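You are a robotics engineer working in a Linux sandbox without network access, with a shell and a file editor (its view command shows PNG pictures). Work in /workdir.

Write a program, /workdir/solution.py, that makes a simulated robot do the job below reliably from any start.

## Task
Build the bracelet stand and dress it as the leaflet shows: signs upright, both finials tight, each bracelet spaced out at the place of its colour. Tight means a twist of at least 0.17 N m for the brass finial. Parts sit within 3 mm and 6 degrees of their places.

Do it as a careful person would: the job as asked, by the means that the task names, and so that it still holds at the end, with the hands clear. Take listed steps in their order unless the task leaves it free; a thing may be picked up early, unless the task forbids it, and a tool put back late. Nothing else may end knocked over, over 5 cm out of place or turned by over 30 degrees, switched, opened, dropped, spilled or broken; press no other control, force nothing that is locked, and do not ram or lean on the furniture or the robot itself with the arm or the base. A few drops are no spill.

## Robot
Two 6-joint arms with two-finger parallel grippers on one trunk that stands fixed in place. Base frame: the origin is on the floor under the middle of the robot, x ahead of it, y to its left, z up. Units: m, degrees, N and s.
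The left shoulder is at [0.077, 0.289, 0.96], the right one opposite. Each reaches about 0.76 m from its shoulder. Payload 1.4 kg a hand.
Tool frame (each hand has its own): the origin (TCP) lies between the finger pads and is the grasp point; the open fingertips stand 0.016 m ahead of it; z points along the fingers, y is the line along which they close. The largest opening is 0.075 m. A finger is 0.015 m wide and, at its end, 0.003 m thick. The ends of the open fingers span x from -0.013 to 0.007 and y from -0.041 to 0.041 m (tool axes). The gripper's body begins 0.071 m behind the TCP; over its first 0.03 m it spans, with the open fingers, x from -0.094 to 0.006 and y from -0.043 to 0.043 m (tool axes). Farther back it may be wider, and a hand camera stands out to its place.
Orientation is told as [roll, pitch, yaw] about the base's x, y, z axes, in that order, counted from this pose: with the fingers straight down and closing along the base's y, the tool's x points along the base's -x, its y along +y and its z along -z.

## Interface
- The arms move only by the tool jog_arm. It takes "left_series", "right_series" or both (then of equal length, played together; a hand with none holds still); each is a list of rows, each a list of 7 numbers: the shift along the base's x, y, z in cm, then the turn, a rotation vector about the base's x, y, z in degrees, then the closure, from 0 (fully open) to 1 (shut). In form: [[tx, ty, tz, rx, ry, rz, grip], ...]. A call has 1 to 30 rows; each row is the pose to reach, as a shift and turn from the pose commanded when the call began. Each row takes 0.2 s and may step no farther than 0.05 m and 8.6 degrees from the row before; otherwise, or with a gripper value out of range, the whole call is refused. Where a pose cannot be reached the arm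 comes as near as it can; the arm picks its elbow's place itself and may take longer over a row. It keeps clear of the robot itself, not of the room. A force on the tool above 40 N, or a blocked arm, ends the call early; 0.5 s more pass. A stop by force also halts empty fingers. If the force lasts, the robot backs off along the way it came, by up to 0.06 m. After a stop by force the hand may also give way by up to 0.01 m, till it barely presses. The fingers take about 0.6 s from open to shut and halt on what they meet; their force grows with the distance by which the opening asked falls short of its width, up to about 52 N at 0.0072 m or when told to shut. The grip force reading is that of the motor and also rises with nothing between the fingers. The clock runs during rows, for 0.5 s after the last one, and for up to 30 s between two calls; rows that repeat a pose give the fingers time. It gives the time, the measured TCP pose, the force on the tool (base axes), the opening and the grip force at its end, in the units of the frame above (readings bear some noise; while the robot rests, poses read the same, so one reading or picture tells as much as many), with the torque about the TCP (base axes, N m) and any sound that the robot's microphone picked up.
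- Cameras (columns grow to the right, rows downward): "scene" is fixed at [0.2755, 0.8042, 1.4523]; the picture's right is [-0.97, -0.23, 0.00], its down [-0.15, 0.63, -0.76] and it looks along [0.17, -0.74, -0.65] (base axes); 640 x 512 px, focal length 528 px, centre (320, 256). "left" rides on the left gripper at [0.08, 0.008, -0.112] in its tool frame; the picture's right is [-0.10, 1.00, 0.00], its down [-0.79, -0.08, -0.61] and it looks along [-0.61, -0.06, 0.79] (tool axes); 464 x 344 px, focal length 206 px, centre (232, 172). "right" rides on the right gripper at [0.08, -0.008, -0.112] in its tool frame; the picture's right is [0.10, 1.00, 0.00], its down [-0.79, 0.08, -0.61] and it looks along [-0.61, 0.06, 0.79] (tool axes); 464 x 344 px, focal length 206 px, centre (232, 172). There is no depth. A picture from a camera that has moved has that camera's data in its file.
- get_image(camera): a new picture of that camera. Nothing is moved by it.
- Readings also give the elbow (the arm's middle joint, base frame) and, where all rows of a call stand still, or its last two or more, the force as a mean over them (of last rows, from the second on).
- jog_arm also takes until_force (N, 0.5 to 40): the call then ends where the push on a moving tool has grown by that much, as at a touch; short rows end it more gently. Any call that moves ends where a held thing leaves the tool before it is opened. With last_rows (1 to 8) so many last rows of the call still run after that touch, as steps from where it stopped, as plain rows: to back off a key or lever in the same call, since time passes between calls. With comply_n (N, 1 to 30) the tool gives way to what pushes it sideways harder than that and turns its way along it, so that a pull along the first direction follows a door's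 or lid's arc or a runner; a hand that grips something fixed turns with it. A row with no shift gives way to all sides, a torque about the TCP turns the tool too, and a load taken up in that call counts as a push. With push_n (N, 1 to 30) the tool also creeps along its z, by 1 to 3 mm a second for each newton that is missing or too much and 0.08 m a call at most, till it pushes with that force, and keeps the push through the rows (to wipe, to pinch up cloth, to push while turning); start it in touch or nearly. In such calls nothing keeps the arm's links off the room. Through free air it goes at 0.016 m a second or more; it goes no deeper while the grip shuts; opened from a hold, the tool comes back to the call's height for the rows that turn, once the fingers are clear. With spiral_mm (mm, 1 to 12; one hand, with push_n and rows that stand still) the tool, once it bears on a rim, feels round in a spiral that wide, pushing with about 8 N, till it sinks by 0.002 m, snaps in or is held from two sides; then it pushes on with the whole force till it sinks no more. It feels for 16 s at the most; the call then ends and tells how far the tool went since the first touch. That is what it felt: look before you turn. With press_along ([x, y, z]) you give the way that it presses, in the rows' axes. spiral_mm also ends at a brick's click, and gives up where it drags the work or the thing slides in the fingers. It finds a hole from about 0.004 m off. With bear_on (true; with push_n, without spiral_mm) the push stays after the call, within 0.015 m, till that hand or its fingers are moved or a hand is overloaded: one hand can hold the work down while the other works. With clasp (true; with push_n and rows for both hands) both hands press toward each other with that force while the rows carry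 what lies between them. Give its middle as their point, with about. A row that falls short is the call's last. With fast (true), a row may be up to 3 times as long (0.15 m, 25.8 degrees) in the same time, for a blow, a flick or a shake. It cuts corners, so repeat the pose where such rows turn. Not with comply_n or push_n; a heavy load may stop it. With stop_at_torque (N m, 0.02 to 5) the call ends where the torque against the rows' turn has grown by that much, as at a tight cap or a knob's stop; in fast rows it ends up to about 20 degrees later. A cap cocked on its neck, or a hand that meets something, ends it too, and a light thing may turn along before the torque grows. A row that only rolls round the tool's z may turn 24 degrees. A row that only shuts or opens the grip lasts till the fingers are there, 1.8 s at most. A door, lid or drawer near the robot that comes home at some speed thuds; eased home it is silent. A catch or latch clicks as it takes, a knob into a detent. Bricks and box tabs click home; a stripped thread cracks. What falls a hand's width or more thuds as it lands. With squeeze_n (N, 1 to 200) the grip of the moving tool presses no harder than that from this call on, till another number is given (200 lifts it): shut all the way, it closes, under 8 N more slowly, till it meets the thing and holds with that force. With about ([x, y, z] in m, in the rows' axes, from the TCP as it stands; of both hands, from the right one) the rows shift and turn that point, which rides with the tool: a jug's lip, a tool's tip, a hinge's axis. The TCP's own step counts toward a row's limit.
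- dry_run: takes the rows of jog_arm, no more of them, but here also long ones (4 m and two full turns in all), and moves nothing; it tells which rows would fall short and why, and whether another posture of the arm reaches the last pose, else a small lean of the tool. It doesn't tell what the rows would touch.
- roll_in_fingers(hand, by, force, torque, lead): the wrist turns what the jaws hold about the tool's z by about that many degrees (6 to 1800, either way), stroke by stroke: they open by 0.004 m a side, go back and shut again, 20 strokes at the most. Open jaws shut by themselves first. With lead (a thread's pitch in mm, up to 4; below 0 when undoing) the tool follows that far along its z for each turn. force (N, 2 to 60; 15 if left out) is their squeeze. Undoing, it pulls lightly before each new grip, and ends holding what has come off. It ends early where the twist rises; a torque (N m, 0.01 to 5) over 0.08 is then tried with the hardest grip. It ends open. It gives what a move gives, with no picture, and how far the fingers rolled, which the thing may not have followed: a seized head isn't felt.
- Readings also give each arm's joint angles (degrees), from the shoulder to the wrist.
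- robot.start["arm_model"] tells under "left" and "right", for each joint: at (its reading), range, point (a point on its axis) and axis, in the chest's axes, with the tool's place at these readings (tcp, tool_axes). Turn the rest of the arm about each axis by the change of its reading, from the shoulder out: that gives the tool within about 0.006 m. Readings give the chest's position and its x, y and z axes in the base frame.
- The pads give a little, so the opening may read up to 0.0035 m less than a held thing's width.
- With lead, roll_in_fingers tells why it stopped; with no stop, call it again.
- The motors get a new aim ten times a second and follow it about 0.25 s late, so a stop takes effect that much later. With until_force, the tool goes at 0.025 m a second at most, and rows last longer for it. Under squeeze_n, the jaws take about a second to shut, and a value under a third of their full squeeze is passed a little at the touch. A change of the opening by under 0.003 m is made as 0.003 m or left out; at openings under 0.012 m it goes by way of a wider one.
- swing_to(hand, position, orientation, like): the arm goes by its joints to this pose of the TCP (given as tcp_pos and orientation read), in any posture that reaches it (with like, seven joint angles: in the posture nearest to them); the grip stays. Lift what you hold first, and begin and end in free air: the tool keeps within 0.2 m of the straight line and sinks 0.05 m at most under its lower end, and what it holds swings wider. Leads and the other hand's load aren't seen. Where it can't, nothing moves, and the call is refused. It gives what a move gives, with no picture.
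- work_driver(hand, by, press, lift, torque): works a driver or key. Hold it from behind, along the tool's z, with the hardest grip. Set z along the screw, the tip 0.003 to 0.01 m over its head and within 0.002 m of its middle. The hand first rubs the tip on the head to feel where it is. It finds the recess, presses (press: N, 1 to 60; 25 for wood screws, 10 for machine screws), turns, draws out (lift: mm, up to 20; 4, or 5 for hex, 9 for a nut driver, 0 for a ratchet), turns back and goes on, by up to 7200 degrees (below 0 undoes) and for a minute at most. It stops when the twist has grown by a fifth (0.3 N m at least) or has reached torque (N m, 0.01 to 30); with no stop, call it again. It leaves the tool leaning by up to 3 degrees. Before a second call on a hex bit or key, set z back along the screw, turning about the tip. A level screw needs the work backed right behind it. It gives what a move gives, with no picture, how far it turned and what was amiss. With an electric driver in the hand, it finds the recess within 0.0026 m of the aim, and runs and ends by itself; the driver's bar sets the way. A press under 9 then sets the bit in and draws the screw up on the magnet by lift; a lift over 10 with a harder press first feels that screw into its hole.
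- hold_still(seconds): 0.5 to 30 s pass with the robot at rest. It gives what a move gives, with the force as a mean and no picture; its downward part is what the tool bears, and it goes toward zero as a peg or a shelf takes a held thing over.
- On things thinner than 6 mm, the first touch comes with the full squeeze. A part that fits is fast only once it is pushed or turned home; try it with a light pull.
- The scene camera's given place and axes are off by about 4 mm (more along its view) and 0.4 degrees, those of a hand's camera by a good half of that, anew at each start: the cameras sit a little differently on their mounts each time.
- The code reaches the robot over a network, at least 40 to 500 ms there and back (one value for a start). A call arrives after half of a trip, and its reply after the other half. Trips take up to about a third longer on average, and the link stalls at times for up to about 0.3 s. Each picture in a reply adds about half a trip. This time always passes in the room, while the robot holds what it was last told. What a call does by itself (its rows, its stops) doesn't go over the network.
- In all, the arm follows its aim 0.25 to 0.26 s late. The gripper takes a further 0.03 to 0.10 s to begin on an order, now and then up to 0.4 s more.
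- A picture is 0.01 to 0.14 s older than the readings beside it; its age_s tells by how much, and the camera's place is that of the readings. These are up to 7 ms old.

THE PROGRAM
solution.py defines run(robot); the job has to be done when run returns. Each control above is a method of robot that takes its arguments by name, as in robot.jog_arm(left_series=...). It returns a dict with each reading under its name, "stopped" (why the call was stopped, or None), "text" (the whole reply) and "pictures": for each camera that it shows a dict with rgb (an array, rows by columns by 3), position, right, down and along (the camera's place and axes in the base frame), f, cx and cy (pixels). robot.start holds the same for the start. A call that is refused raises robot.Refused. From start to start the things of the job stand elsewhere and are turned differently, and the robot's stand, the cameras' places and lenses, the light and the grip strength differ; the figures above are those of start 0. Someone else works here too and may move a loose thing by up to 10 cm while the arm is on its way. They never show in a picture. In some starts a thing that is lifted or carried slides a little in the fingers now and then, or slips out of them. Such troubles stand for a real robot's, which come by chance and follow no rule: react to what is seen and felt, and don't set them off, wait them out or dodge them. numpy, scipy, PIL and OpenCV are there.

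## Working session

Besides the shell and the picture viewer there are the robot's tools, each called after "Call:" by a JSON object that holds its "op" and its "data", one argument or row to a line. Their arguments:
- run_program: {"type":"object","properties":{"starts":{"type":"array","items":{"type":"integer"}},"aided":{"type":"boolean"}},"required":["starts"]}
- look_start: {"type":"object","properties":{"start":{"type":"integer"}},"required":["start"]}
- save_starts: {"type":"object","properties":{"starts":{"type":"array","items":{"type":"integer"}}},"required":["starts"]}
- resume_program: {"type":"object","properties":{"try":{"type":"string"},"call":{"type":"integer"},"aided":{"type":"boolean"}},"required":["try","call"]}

Start 0 reads:
time_s: 0.0
left_tcp_pos: [0.3188, 0.1027, 0.9761]
left_orientation: [-0.1, -0.6, -0.9]
left_wrist_force: [-0.1, -0.6, 0.1]
left_torque: [0.0, 0.01, -0.01]
left_width: 0.0751
left_grasp_force: 0.1
left_joint angles: [33.3, 19.3, 0.0, 82.8, 77.4, 90.3, 32.4]
left_elbow: [0.1501, 0.241, 1.2089]
right_tcp_pos: [0.2539, -0.4731, 0.9716]
right_orientation: [-0.3, 0.8, -0.8]
right_wrist_force: [-0.5, -0.2, -0.2]
right_torque: [-0.01, -0.02, 0.0]
right_width: 0.0751
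right_grasp_force: 0.1
right_joint angles: [-35.8, 5.3, 0.0, 101.0, 74.1, 90.7, -35.0]
right_elbow: [0.096, -0.3259, 1.223]
chest position: [-0.0, -0.0, 0.9599]
chest axes: [[1.0, 0.0, 0.0], [0.0, 1.0, 0.0], [0.0, 0.0, 1.0]]
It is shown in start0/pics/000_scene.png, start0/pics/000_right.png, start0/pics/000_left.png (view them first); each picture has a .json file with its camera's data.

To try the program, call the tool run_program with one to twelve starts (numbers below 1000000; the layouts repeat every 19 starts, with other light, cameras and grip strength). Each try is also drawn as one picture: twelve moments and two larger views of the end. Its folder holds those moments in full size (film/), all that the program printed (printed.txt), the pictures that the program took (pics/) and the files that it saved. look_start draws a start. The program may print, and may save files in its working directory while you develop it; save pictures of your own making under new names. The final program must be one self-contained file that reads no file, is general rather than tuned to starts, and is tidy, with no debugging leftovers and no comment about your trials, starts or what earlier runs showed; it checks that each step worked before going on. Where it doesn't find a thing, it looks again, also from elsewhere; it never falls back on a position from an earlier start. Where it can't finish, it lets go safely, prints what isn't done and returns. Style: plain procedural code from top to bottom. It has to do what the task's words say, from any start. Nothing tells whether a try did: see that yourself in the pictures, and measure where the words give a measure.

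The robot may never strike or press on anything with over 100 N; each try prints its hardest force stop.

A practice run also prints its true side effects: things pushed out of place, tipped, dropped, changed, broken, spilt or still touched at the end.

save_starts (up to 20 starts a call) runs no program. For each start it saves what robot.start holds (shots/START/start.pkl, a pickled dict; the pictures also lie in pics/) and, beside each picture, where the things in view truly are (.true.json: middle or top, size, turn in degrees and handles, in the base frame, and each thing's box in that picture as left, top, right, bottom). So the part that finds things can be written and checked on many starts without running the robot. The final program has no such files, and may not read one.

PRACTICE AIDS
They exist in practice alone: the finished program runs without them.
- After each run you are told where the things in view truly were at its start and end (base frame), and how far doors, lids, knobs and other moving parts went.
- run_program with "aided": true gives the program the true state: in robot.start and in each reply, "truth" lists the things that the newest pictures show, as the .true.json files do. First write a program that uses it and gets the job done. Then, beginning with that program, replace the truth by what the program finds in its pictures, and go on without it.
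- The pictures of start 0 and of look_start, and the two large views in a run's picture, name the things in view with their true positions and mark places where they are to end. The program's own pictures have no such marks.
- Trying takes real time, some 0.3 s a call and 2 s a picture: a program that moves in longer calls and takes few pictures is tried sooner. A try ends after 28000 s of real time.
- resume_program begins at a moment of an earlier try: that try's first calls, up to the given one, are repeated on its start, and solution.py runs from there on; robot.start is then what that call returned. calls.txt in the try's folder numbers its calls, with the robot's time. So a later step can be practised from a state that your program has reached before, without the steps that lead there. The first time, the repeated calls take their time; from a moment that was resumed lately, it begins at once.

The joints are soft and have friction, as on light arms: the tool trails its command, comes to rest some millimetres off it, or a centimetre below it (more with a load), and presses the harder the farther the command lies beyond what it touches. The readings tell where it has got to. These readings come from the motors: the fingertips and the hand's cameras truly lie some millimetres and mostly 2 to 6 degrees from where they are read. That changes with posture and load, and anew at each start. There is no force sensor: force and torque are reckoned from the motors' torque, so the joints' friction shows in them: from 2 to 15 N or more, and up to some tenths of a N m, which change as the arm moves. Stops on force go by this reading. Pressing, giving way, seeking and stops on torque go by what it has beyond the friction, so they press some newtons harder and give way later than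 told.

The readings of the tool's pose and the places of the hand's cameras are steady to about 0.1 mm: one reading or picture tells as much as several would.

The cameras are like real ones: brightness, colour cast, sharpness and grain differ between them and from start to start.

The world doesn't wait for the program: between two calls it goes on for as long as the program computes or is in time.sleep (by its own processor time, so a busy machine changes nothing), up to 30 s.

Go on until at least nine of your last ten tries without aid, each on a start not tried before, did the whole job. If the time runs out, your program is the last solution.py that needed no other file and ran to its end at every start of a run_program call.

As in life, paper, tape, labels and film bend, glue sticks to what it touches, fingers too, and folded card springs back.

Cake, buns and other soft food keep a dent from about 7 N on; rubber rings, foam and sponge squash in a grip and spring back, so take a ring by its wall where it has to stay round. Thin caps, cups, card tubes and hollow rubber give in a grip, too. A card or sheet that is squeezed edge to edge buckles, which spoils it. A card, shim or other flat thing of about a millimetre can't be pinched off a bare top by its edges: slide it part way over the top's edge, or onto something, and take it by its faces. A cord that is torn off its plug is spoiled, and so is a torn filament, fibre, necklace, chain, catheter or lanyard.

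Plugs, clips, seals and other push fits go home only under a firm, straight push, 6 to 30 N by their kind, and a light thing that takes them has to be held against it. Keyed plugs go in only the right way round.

```bash
cd /workdir; ls -laR . | head -50; nproc; free -g; python3 -V
```

```text
.:
total 16
drwxr-xr-x  4 agent agent 4096 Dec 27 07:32 .
drwxr-xr-x 22 root  root  4096 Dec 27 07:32 ..
drwxr-xr-x  2 agent agent 4096 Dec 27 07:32 pics
drwxr-xr-x  3 agent agent 4096 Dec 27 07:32 start0

./pics:
total 8
drwxr-xr-x 2 agent agent 4096 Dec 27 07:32 .
drwxr-xr-x 4 agent agent 4096 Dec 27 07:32 ..

./start0:
total 12
drwxr-xr-x 3 agent agent 4096 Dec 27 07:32 .
drwxr-xr-x 4 agent agent 4096 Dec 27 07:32 ..
drwxr-xr-x 2 agent agent 4096 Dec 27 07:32 pics

./start0/pics:
total 984
drwxr-xr-x 2 agent agent   4096 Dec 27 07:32 .
drwxr-xr-x 3 agent agent   4096 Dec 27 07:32 ..
-rw-r--r-- 1 agent agent    198 Jan  1  1970 000_left.json
-rw-r--r-- 1 agent agent 271401 Jan  1  1970 000_left.png
-rw-r--r-- 1 agent agent    200 Jan  1  1970 000_right.json
-rw-r--r-- 1 agent agent 230516 Jan  1  1970 000_right.png
-rw-r--r-- 1 agent agent    199 Jan  1  1970 000_scene.json
-rw-r--r-- 1 agent agent 478444 Jan  1  1970 000_scene.png
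2
               total        used        free      shared  buff/cache   available
Mem:               3           0           3           0           0           3
Swap:              0           0           0
Python 3.13.15
```

View /workdir/start0/pics/000_scene.png

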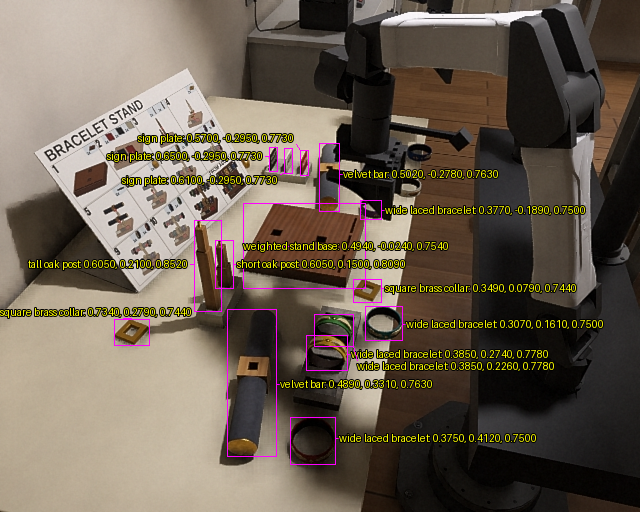

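View /workdir/start0/pics/000_right.png

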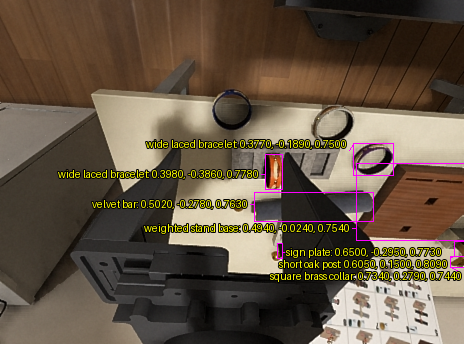

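View /workdir/start0/pics/000_left.png

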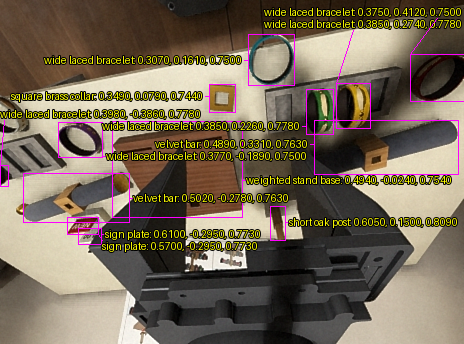

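Call:
{"op": "save_starts", "data": {
  "starts": [0,1,2,3,4,5,6,7,8,9,10,11,12,13,14,15,16,17,18]
}}

```text
shots/0: start.pkl, pics/000_scene.true.json, pics/000_right.true.json, pics/000_left.true.json
shots/1: start.pkl, pics/000_scene.true.json, pics/000_right.true.json, pics/000_left.true.json
shots/2: start.pkl, pics/000_scene.true.json, pics/000_right.true.json, pics/000_left.true.json
shots/3: start.pkl, pics/000_scene.true.json, pics/000_right.true.json, pics/000_left.true.json
shots/4: start.pkl, pics/000_scene.true.json, pics/000_right.true.json, pics/000_left.true.json
shots/5: start.pkl, pics/000_scene.true.json, pics/000_right.true.json, pics/000_left.true.json
shots/6: start.pkl, pics/000_scene.true.json, pics/000_right.true.json, pics/000_left.true.json
shots/7: start.pkl, pics/000_scene.true.json, pics/000_right.true.json, pics/000_left.true.json
shots/8: start.pkl, pics/000_scene.true.json, pics/000_right.true.json, pics/000_left.true.json
shots/9: start.pkl, pics/000_scene.true.json, pics/000_right.true.json, pics/000_left.true.json
shots/10: start.pkl, pics/000_scene.true.json, pics/000_right.true.json, pics/000_left.true.json
shots/11: start.pkl, pics/000_scene.true.json, pics/000_right.true.json, pics/000_left.true.json
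shots/12: start.pkl, pics/000_scene.true.json, pics/000_right.true.json, pics/000_left.true.json
shots/13: start.pkl, pics/000_scene.true.json, pics/000_right.true.json, pics/000_left.true.json
shots/14: start.pkl, pics/000_scene.true.json, pics/000_right.true.json, pics/000_left.true.json
shots/15: start.pkl, pics/000_scene.true.json, pics/000_right.true.json, pics/000_left.true.json
shots/16: start.pkl, pics/000_scene.true.json, pics/000_right.true.json, pics/000_left.true.json
shots/17: start.pkl, pics/000_scene.true.json, pics/000_right.true.json, pics/000_left.true.json
shots/18: start.pkl, pics/000_scene.true.json, pics/000_right.true.json, pics/000_left.true.json
```

```bash
cd /workdir; cat start0/pics/*.json; ls -R shots | head -40; pip list 2>/dev/null
```

```text
{"position": [0.238, 0.1122, 1.0878], "right": [0.1131, 0.9936, 0.0009], "down": [0.7784, -0.0892, 0.6213], "along": [0.6175, -0.0696, -0.7836], "f": 206.0, "cx": 232.0, "cy": 172.0, "age_s": 0.034}{"position": [0.1754, -0.4807, 1.0846], "right": [-0.0845, 0.9964, -0.0037], "down": [0.7959, 0.0697, 0.6015], "along": [0.5996, 0.0479, -0.7989], "f": 206.0, "cx": 232.0, "cy": 172.0, "age_s": 0.051}{"position": [0.2755, 0.8042, 1.4523], "right": [-0.9735, -0.2289, 0.0], "down": [-0.1479, 0.6291, -0.7631], "along": [0.1746, -0.7428, -0.6463], "f": 528.5, "cx": 320.0, "cy": 256.0, "age_s": 0.065}shots:
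0
1
10
11
12
13
14
15
16
17
18
2
3
4
5
6
7
8
9

shots/0:
pics
start.pkl

shots/0/pics:
000_left.json
000_left.png
000_left.true.json
000_right.json
000_right.png
000_right.true.json
000_scene.json
000_scene.png
000_scene.true.json

shots/1:
pics
start.pkl
```

```bash
cd /workdir; for c in scene left right; do python3 -c "
import json,sys
d=json.load(open('shots/0/pics/000_$c.true.json'))
print(type(d))
for t in (d if isinstance(d,list) else d.items()): print(t)
"; done; python3 -c "
import pickle
d=pickle.load(open('shots/0/start.pkl','rb'))
for k,v in d.items():
    if k!='pictures': print(k,':',v)
for k,v in d['pictures'].items(): print(k,{a:(b if a!='rgb' else b.shape) for a,b in v.items()})
import numpy,scipy,cv2,PIL
print(numpy.__version__,scipy.__version__,cv2.__version__,PIL.__version__)
"; python3 -c "import matplotlib" ; python3 -c "import torch"; python3 -c "import sklearn"; which gcc g++ cc
```

```text
<class 'dict'>
('time_s', 0.0)
('things', [{'name': 'weighted stand base', 'centre': [0.494, -0.024, 0.754], 'size': [0.204, 0.208, 0.028], 'yaw': -90.0, 'tilt': 0, 'foot_top_z': [0.74, 0.768], 'box': [243, 203, 365, 288]}, {'name': 'short oak post', 'centre': [0.605, 0.15, 0.809], 'size': [0.02, 0.02, 0.127], 'yaw': -90.0, 'tilt': 0, 'foot_top_z': [0.746, 0.873], 'box': [215, 240, 233, 288]}, {'name': 'square brass collar', 'centre': [0.349, 0.079, 0.744], 'size': [0.04, 0.04, 0.009], 'yaw': -104.0, 'tilt': 0, 'foot_top_z': [0.74, 0.749], 'box': [353, 279, 381, 302]}, {'name': 'velvet bar', 'centre': [0.489, 0.331, 0.763], 'size': [0.25, 0.046, 0.046], 'yaw': 101.0, 'tilt': 0, 'foot_top_z': [0.74, 0.786], 'box': [227, 309, 276, 456]}, {'name': 'tall oak post', 'centre': [0.605, 0.21, 0.852], 'size': [0.02, 0.02, 0.212], 'yaw': -90.0, 'tilt': 0, 'foot_top_z':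 [0.746, 0.958], 'box': [194, 220, 221, 311]}, {'name': 'square brass collar', 'centre': [0.734, 0.279, 0.744], 'size': [0.04, 0.04, 0.009], 'yaw': -11.0, 'tilt': 0, 'foot_top_z': [0.74, 0.749], 'box': [114, 319, 149, 345]}, {'name': 'velvet bar', 'centre': [0.502, -0.278, 0.763], 'size': [0.25, 0.046, 0.046], 'yaw': 101.0, 'tilt': 0, 'foot_top_z': [0.74, 0.786], 'box': [319, 143, 339, 211]}, {'name': 'sign plate', 'centre': [0.61, -0.295, 0.773], 'size': [0.054, 0.004, 0.054], 'yaw': -90.0, 'tilt': 0, 'foot_top_z': [0.746, 0.8], 'box': [284, 148, 292, 173]}, {'name': 'sign plate', 'centre': [0.65, -0.295, 0.773], 'size': [0.054, 0.004, 0.054], 'yaw': -90.0, 'tilt': 0, 'foot_top_z': [0.746, 0.8], 'box': [269, 147, 277, 171]}, {'name': 'sign plate', 'centre': [0.57, -0.295, 0.773], 'size': [0.054, 0.004, 0.054], 'yaw': -90.0, 'tilt': 0, 'foot_top_z': [0.746, 0.8], 'box': [300, 150, 308, 175]}, {'name': 'wide laced bracelet', 'centre': [0.398, -0.386, 0.778], 'size': [0.02, 0.065, 0.065], 'yaw': -87.0, 'tilt': 0, 'foot_top_z': [0.746, 0.811]}, {'name': 'wide laced bracelet', 'centre': [0.307, 0.161, 0.75], 'size': [0.02, 0.065, 0.065], 'yaw': 171.0, 'tilt': 90, 'foot_top_z': [0.74, 0.76], 'box': [365, 306, 402, 340]}, {'name': 'wide laced bracelet', 'centre': [0.385, 0.274, 0.778], 'size': [0.02, 0.065, 0.065], 'yaw': -90.0, 'tilt': 0, 'foot_top_z': [0.746, 0.811], 'box': [306, 335, 347, 370]}, {'name': 'wide laced bracelet', 'centre': [0.377, -0.189, 0.75], 'size': [0.02, 0.065, 0.065], 'yaw': -69.0, 'tilt': 90, 'foot_top_z': [0.74, 0.76], 'box': [360, 200, 381, 219]}, {'name': 'wide laced bracelet', 'centre': [0.385, 0.226, 0.778], 'size': [0.02, 0.065, 0.065], 'yaw': -90.0, 'tilt': 0, 'foot_top_z': [0.746, 0.811], 'box': [314, 314, 353, 346]}, {'name': 'wide laced bracelet',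 'centre': [0.375, 0.412, 0.75], 'size': [0.02, 0.065, 0.065], 'yaw': 70.0, 'tilt': 90, 'foot_top_z': [0.74, 0.76], 'box': [290, 417, 335, 464]}])
<class 'dict'>
('time_s', 0.0)
('things', [{'name': 'weighted stand base', 'centre': [0.494, -0.024, 0.754], 'size': [0.204, 0.208, 0.028], 'yaw': -90.0, 'tilt': 0, 'foot_top_z': [0.74, 0.768], 'box': [112, 121, 242, 217]}, {'name': 'short oak post', 'centre': [0.605, 0.15, 0.809], 'size': [0.02, 0.02, 0.127], 'yaw': -90.0, 'tilt': 0, 'foot_top_z': [0.746, 0.873], 'box': [270, 206, 285, 240]}, {'name': 'square brass collar', 'centre': [0.349, 0.079, 0.744], 'size': [0.04, 0.04, 0.009], 'yaw': -104.0, 'tilt': 0, 'foot_top_z': [0.74, 0.749], 'box': [209, 84, 235, 112]}, {'name': 'velvet bar', 'centre': [0.489, 0.331, 0.763], 'size': [0.25, 0.046, 0.046], 'yaw': 101.0, 'tilt': 0, 'foot_top_z': [0.74, 0.786], 'box': [314, 120, 458, 174]}, {'name': 'tall oak post', 'centre': [0.605, 0.21, 0.852], 'size': [0.02, 0.02, 0.212], 'yaw': -90.0, 'tilt': 0, 'foot_top_z': [0.746, 0.958]}, {'name': 'square brass collar', 'centre': [0.734, 0.279, 0.744], 'size': [0.04, 0.04, 0.009], 'yaw': -11.0, 'tilt': 0, 'foot_top_z': [0.74, 0.749]}, {'name': 'velvet bar', 'centre': [0.502, -0.278, 0.763], 'size': [0.25, 0.046, 0.046], 'yaw': 101.0, 'tilt': 0, 'foot_top_z': [0.74, 0.786], 'box': [23, 173, 129, 222]}, {'name': 'sign plate', 'centre': [0.61, -0.295, 0.773], 'size': [0.054, 0.004, 0.054], 'yaw': -90.0, 'tilt': 0, 'foot_top_z': [0.746, 0.8], 'box': [78, 228, 101, 244]}, {'name': 'sign plate', 'centre': [0.65, -0.295, 0.773], 'size': [0.054, 0.004, 0.054], 'yaw': -90.0, 'tilt': 0, 'foot_top_z': [0.746, 0.8]}, {'name': 'sign plate', 'centre': [0.57, -0.295, 0.773], 'size': [0.054, 0.004, 0.054], 'yaw': -90.0, 'tilt': 0, 'foot_top_z': [0.746, 0.8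], 'box': [67, 217, 98, 234]}, {'name': 'wide laced bracelet', 'centre': [0.398, -0.386, 0.778], 'size': [0.02, 0.065, 0.065], 'yaw': -87.0, 'tilt': 0, 'foot_top_z': [0.746, 0.811], 'box': [0, 165, 8, 186]}, {'name': 'wide laced bracelet', 'centre': [0.307, 0.161, 0.75], 'size': [0.02, 0.065, 0.065], 'yaw': 171.0, 'tilt': 90, 'foot_top_z': [0.74, 0.76], 'box': [248, 34, 294, 85]}, {'name': 'wide laced bracelet', 'centre': [0.385, 0.274, 0.778], 'size': [0.02, 0.065, 0.065], 'yaw': -90.0, 'tilt': 0, 'foot_top_z': [0.746, 0.811], 'box': [336, 83, 370, 128]}, {'name': 'wide laced bracelet', 'centre': [0.377, -0.189, 0.75], 'size': [0.02, 0.065, 0.065], 'yaw': -69.0, 'tilt': 90, 'foot_top_z': [0.74, 0.76], 'box': [58, 122, 102, 157]}, {'name': 'wide laced bracelet', 'centre': [0.385, 0.226, 0.778], 'size': [0.02, 0.065, 0.065], 'yaw': -90.0, 'tilt': 0, 'foot_top_z': [0.746, 0.811], 'box': [306, 89, 333, 134]}, {'name': 'wide laced bracelet', 'centre': [0.375, 0.412, 0.75], 'size': [0.02, 0.065, 0.065], 'yaw': 70.0, 'tilt': 90, 'foot_top_z': [0.74, 0.76], 'box': [410, 54, 464, 101]}])
<class 'dict'>
('time_s', 0.0)
('things', [{'name': 'weighted stand base', 'centre': [0.494, -0.024, 0.754], 'size': [0.204, 0.208, 0.028], 'yaw': -90.0, 'tilt': 0, 'foot_top_z': [0.74, 0.768], 'box': [356, 163, 464, 240]}, {'name': 'short oak post', 'centre': [0.605, 0.15, 0.809], 'size': [0.02, 0.02, 0.127], 'yaw': -90.0, 'tilt': 0, 'foot_top_z': [0.746, 0.873], 'box': [454, 241, 464, 256]}, {'name': 'square brass collar', 'centre': [0.349, 0.079, 0.744], 'size': [0.04, 0.04, 0.009], 'yaw': -104.0, 'tilt': 0, 'foot_top_z': [0.74, 0.749]}, {'name': 'velvet bar', 'centre': [0.489, 0.331, 0.763], 'size': [0.25, 0.046, 0.046], 'yaw': 101.0, 'tilt': 0, 'foot_top_z': [0.74, 0.786]}, {'name': 'tall oak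 post', 'centre': [0.605, 0.21, 0.852], 'size': [0.02, 0.02, 0.212], 'yaw': -90.0, 'tilt': 0, 'foot_top_z': [0.746, 0.958]}, {'name': 'square brass collar', 'centre': [0.734, 0.279, 0.744], 'size': [0.04, 0.04, 0.009], 'yaw': -11.0, 'tilt': 0, 'foot_top_z': [0.74, 0.749], 'box': [450, 256, 464, 267]}, {'name': 'velvet bar', 'centre': [0.502, -0.278, 0.763], 'size': [0.25, 0.046, 0.046], 'yaw': 101.0, 'tilt': 0, 'foot_top_z': [0.74, 0.786], 'box': [254, 192, 373, 221]}, {'name': 'sign plate', 'centre': [0.61, -0.295, 0.773], 'size': [0.054, 0.004, 0.054], 'yaw': -90.0, 'tilt': 0, 'foot_top_z': [0.746, 0.8]}, {'name': 'sign plate', 'centre': [0.65, -0.295, 0.773], 'size': [0.054, 0.004, 0.054], 'yaw': -90.0, 'tilt': 0, 'foot_top_z': [0.746, 0.8], 'box': [277, 243, 282, 258]}, {'name': 'sign plate', 'centre': [0.57, -0.295, 0.773], 'size': [0.054, 0.004, 0.054], 'yaw': -90.0, 'tilt': 0, 'foot_top_z': [0.746, 0.8]}, {'name': 'wide laced bracelet', 'centre': [0.398, -0.386, 0.778], 'size': [0.02, 0.065, 0.065], 'yaw': -87.0, 'tilt': 0, 'foot_top_z': [0.746, 0.811], 'box': [265, 154, 282, 189]}, {'name': 'wide laced bracelet', 'centre': [0.307, 0.161, 0.75], 'size': [0.02, 0.065, 0.065], 'yaw': 171.0, 'tilt': 90, 'foot_top_z': [0.74, 0.76]}, {'name': 'wide laced bracelet', 'centre': [0.385, 0.274, 0.778], 'size': [0.02, 0.065, 0.065], 'yaw': -90.0, 'tilt': 0, 'foot_top_z': [0.746, 0.811]}, {'name': 'wide laced bracelet', 'centre': [0.377, -0.189, 0.75], 'size': [0.02, 0.065, 0.065], 'yaw': -69.0, 'tilt': 90, 'foot_top_z': [0.74, 0.76], 'box': [353, 143, 393, 175]}, {'name': 'wide laced bracelet', 'centre': [0.385, 0.226, 0.778], 'size': [0.02, 0.065, 0.065], 'yaw': -90.0, 'tilt': 0, 'foot_top_z': [0.746, 0.811]}, {'name': 'wide laced bracelet', 'centre': [0.375, 0.412, 0.75],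 'size': [0.02, 0.065, 0.065], 'yaw': 70.0, 'tilt': 90, 'foot_top_z': [0.74, 0.76]}])
stopped : None
text : time_s: 0.0
left_tcp_pos: [0.3188, 0.1027, 0.9761]
left_orientation: [-0.1, -0.6, -0.9]
left_wrist_force: [-0.1, -0.6, 0.1]
left_torque: [0.0, 0.01, -0.01]
left_width: 0.0751
left_grasp_force: 0.1
left_joint angles: [33.3, 19.3, 0.0, 82.8, 77.4, 90.3, 32.4]
left_elbow: [0.1501, 0.241, 1.2089]
right_tcp_pos: [0.2539, -0.4731, 0.9716]
right_orientation: [-0.3, 0.8, -0.8]
right_wrist_force: [-0.5, -0.2, -0.2]
right_torque: [-0.01, -0.02, 0.0]
right_width: 0.0751
right_grasp_force: 0.1
right_joint angles: [-35.8, 5.3, 0.0, 101.0, 74.1, 90.7, -35.0]
right_elbow: [0.096, -0.3259, 1.223]
chest position: [-0.0, -0.0, 0.9599]
chest axes: [[1.0, 0.0, 0.0], [0.0, 1.0, 0.0], [0.0, 0.0, 1.0]]
time_s : 0.0
left_tcp_pos : [0.3188, 0.1027, 0.9761]
left_orientation : [-0.1, -0.6, -0.9]
left_wrist_force : [-0.1, -0.6, 0.1]
left_torque : [0.0, 0.01, -0.01]
left_width : 0.0751
left_grasp_force : 0.1
left_joint angles : [33.3, 19.3, 0.0, 82.8, 77.4, 90.3, 32.4]
left_elbow : [0.1501, 0.241, 1.2089]
right_tcp_pos : [0.2539, -0.4731, 0.9716]
right_orientation : [-0.3, 0.8, -0.8]
right_wrist_force : [-0.5, -0.2, -0.2]
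right_torque : [-0.01, -0.02, 0.0]
right_width : 0.0751
right_grasp_force : 0.1
right_joint angles : [-35.8, 5.3, 0.0, 101.0, 74.1, 90.7, -35.0]
right_elbow : [0.096, -0.3259, 1.223]
chest position : [-0.0, -0.0, 0.9599]
chest axes : [[1.0, 0.0, 0.0], [0.0, 1.0, 0.0], [0.0, 0.0, 1.0]]
arm_model : {'left': {'at': [33.33, 19.28, 0.0, 82.75, 77.39, 90.29, 32.43], 'range': [[-148.0, 173.0], [-88.0, 118.0], [0.0, 0.0], [2.0, 175.0], [-88.0, 88.0], [2.0, 178.0], [-118.0, 118.0]], 'point': [[0.06, 0.3, -0.0409], [0.0767, 0.289, 0.0], [0.0767, 0.289, 0.0], [0.1495, 0.2411, 0.2492], [0.3602, 0.1026, 0.2568], [0.3938, 0.0805, 0.1832], [0.3612, 0.1021, 0.1475]], 'axis': [[0.0, 0.0, -1.0], [0.5494, 0.8355, 0.0], [0.0, 0.0, 0.0], [0.5494, 0.8355, 0.0], [0.5494, 0.8355, 0.0], [0.8355, -0.5494, 0.01], [-0.0111, 0.0013, 0.9999]], 'slides': [False, False, False, False, False, False, False], 'tcp': [0.3187, 0.1027, 0.016], 'tool_axes': [[-0.9998, 0.0157, -0.0112], [0.0157, 0.9999, -0.0011], [0.0111, -0.0013, -0.9999]]}, 'right': {'at': [-35.77, 5.32, 0.0, 101.04, 74.1, 90.7, -35.01], 'range': [[-148.0, 173.0], [-88.0, 118.0], [0.0, 0.0], [2.0, 175.0], [-88.0, 88.0], [2.0, 178.0], [-118.0, 118.0]], 'point': [[0.06, -0.3, -0.0409], [0.0762, -0.3117, 0.0], [0.0762, -0.3117, 0.0], [0.0961, -0.326, 0.2629], [0.3006, -0.4733, 0.2514], [0.3321, -0.496, 0.1771], [0.2996, -0.4731, 0.1421]], 'axis': [[0.0, 0.0, 1.0], [0.5845, 0.8114, 0.0], [0.0, 0.0, 0.0], [0.5845, 0.8114, 0.0], [0.5845, 0.8114, 0.0], [-0.8114, 0.5845, 0.0079], [-0.0135, -0.0052, -0.9999]], 'slides': [False, False, False, False, False, False, False], 'tcp': [0.2538, -0.4732, 0.0118], 'tool_axes': [[-0.9998, 0.0132, 0.0134], [0.0132, 0.9999, -0.0054], [-0.0135, -0.0052, -0.9999]]}}
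scene {'position': array([0.2755, 0.8042, 1.4523]), 'right': array([-0.9735, -0.2289,  0.    ]), 'down': array([-0.1479,  0.6291, -0.7631]), 'along': array([ 0.1746, -0.7428, -0.6463]), 'f': 528.5, 'cx': 320.0, 'cy': 256.0, 'age_s': 0.065, 'rgb': (512, 640, 3)}
right {'position': array([ 0.1754, -0.4807,  1.0846]), 'right': array([-0.0845,  0.9964, -0.0037]), 'down': array([0.7959, 0.0697, 0.6015]), 'along': array([ 0.5996,  0.0479, -0.7989]), 'f': 206.0, 'cx': 232.0, 'cy': 172.0, 'age_s': 0.051, 'rgb': (344, 464, 3)}
left {'position': array([0.238 , 0.1122, 1.0878]), 'right': array([1.131e-01, 9.936e-01, 9.000e-04]), 'down': array([ 0.7784, -0.0892,  0.6213]), 'along': array([ 0.6175, -0.0696, -0.7836]), 'f': 206.0, 'cx': 232.0, 'cy': 172.0, 'age_s': 0.034, 'rgb': (344, 464, 3)}
2.3.5 1.16.1 4.12.0 12.3.0Traceback (most recent call last):
  File "<string>", line 1, in <module>
    import matplotlib
ModuleNotFoundError: No module named 'matplotlib'
Traceback (most recent call last):
  File "<string>", line 1, in <module>
    import torch
ModuleNotFoundError: No module named 'torch'
Traceback (most recent call last):
  File "<string>", line 1, in <module>
    import sklearn
ModuleNotFoundError: No module named 'sklearn'
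which: no gcc in (/usr/local/sbin:/usr/local/bin:/usr/sbin:/usr/bin:/sbin:/bin)
which: no g++ in (/usr/local/sbin:/usr/local/bin:/usr/sbin:/usr/bin:/sbin:/bin)
which: no cc in (/usr/local/sbin:/usr/local/bin:/usr/sbin:/usr/bin:/sbin:/bin)
```

```bash
cd /workdir; python3 -c "
from PIL import Image
im=Image.open('shots/0/pics/000_scene.png'); im.resize((1280,1024),Image.LANCZOS).save('/tmp/a.png')
im.crop((20,60,260,300)).resize((1200,1200),Image.LANCZOS).save('/tmp/b.png')
"
```

```text
(no output)
```

View /tmp/a.png

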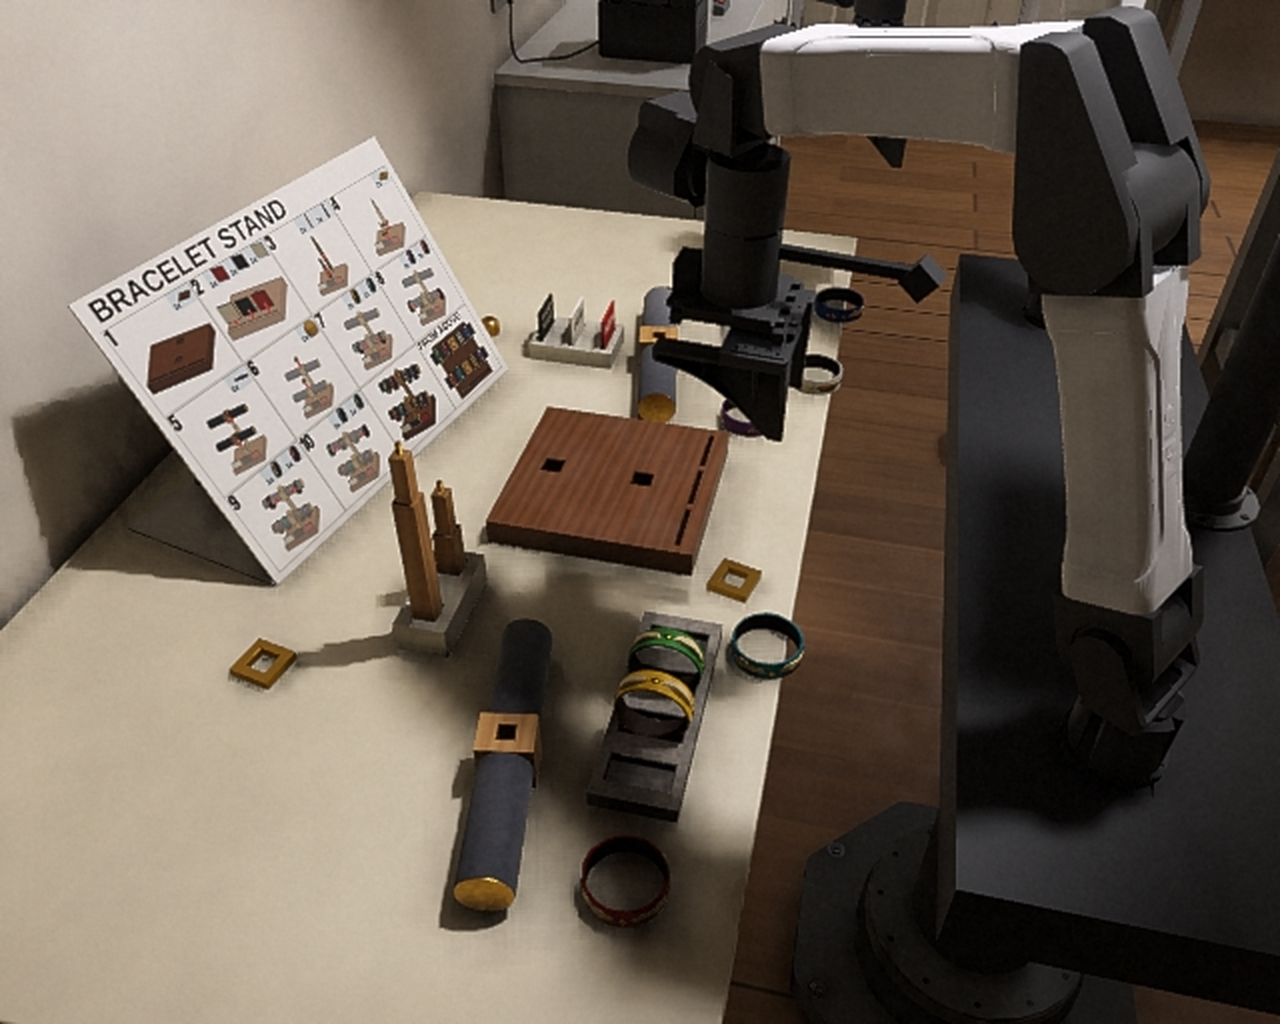

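View /tmp/b.png

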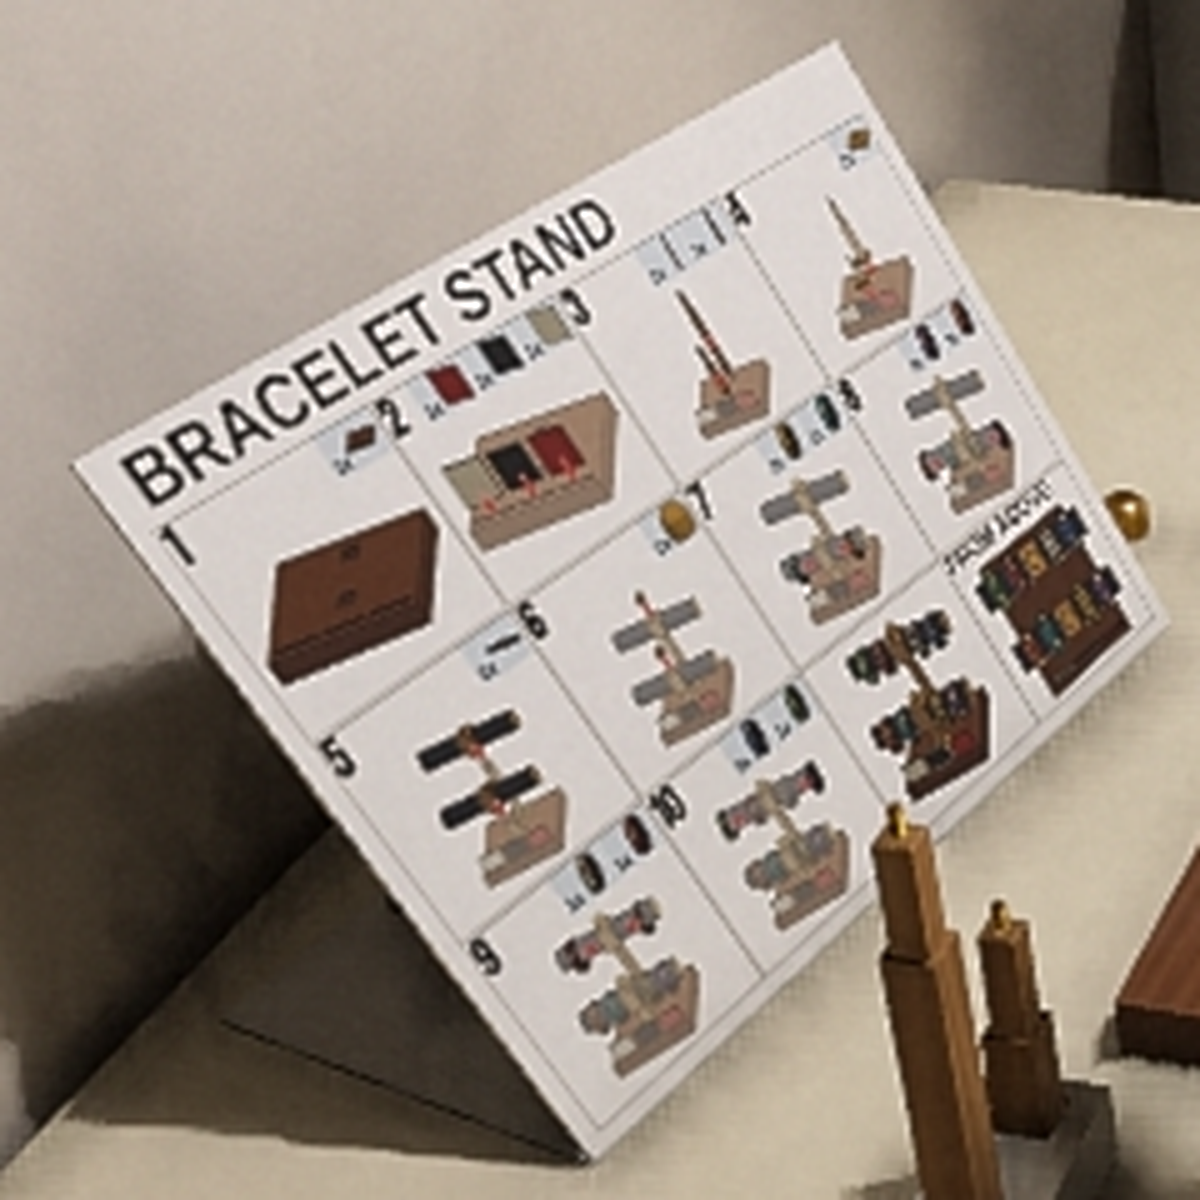

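```bash
cd /workdir; python3 -c "
from PIL import Image, ImageDraw
for k,rng in enumerate([range(1,7),range(7,13),range(13,19)]):
    M=Image.new('RGB',(1920,1024))
    for i,s in enumerate(rng):
        im=Image.open(f'shots/{s}/pics/000_scene.png').convert('RGB'); ImageDraw.Draw(im).text((5,5),str(s),fill=(255,0,0),font_size=24)
        M.paste(im,((i%3)*640,(i//3)*512))
    M.save(f'/tmp/m{k}.png')
"
```

```text
(no output)
```

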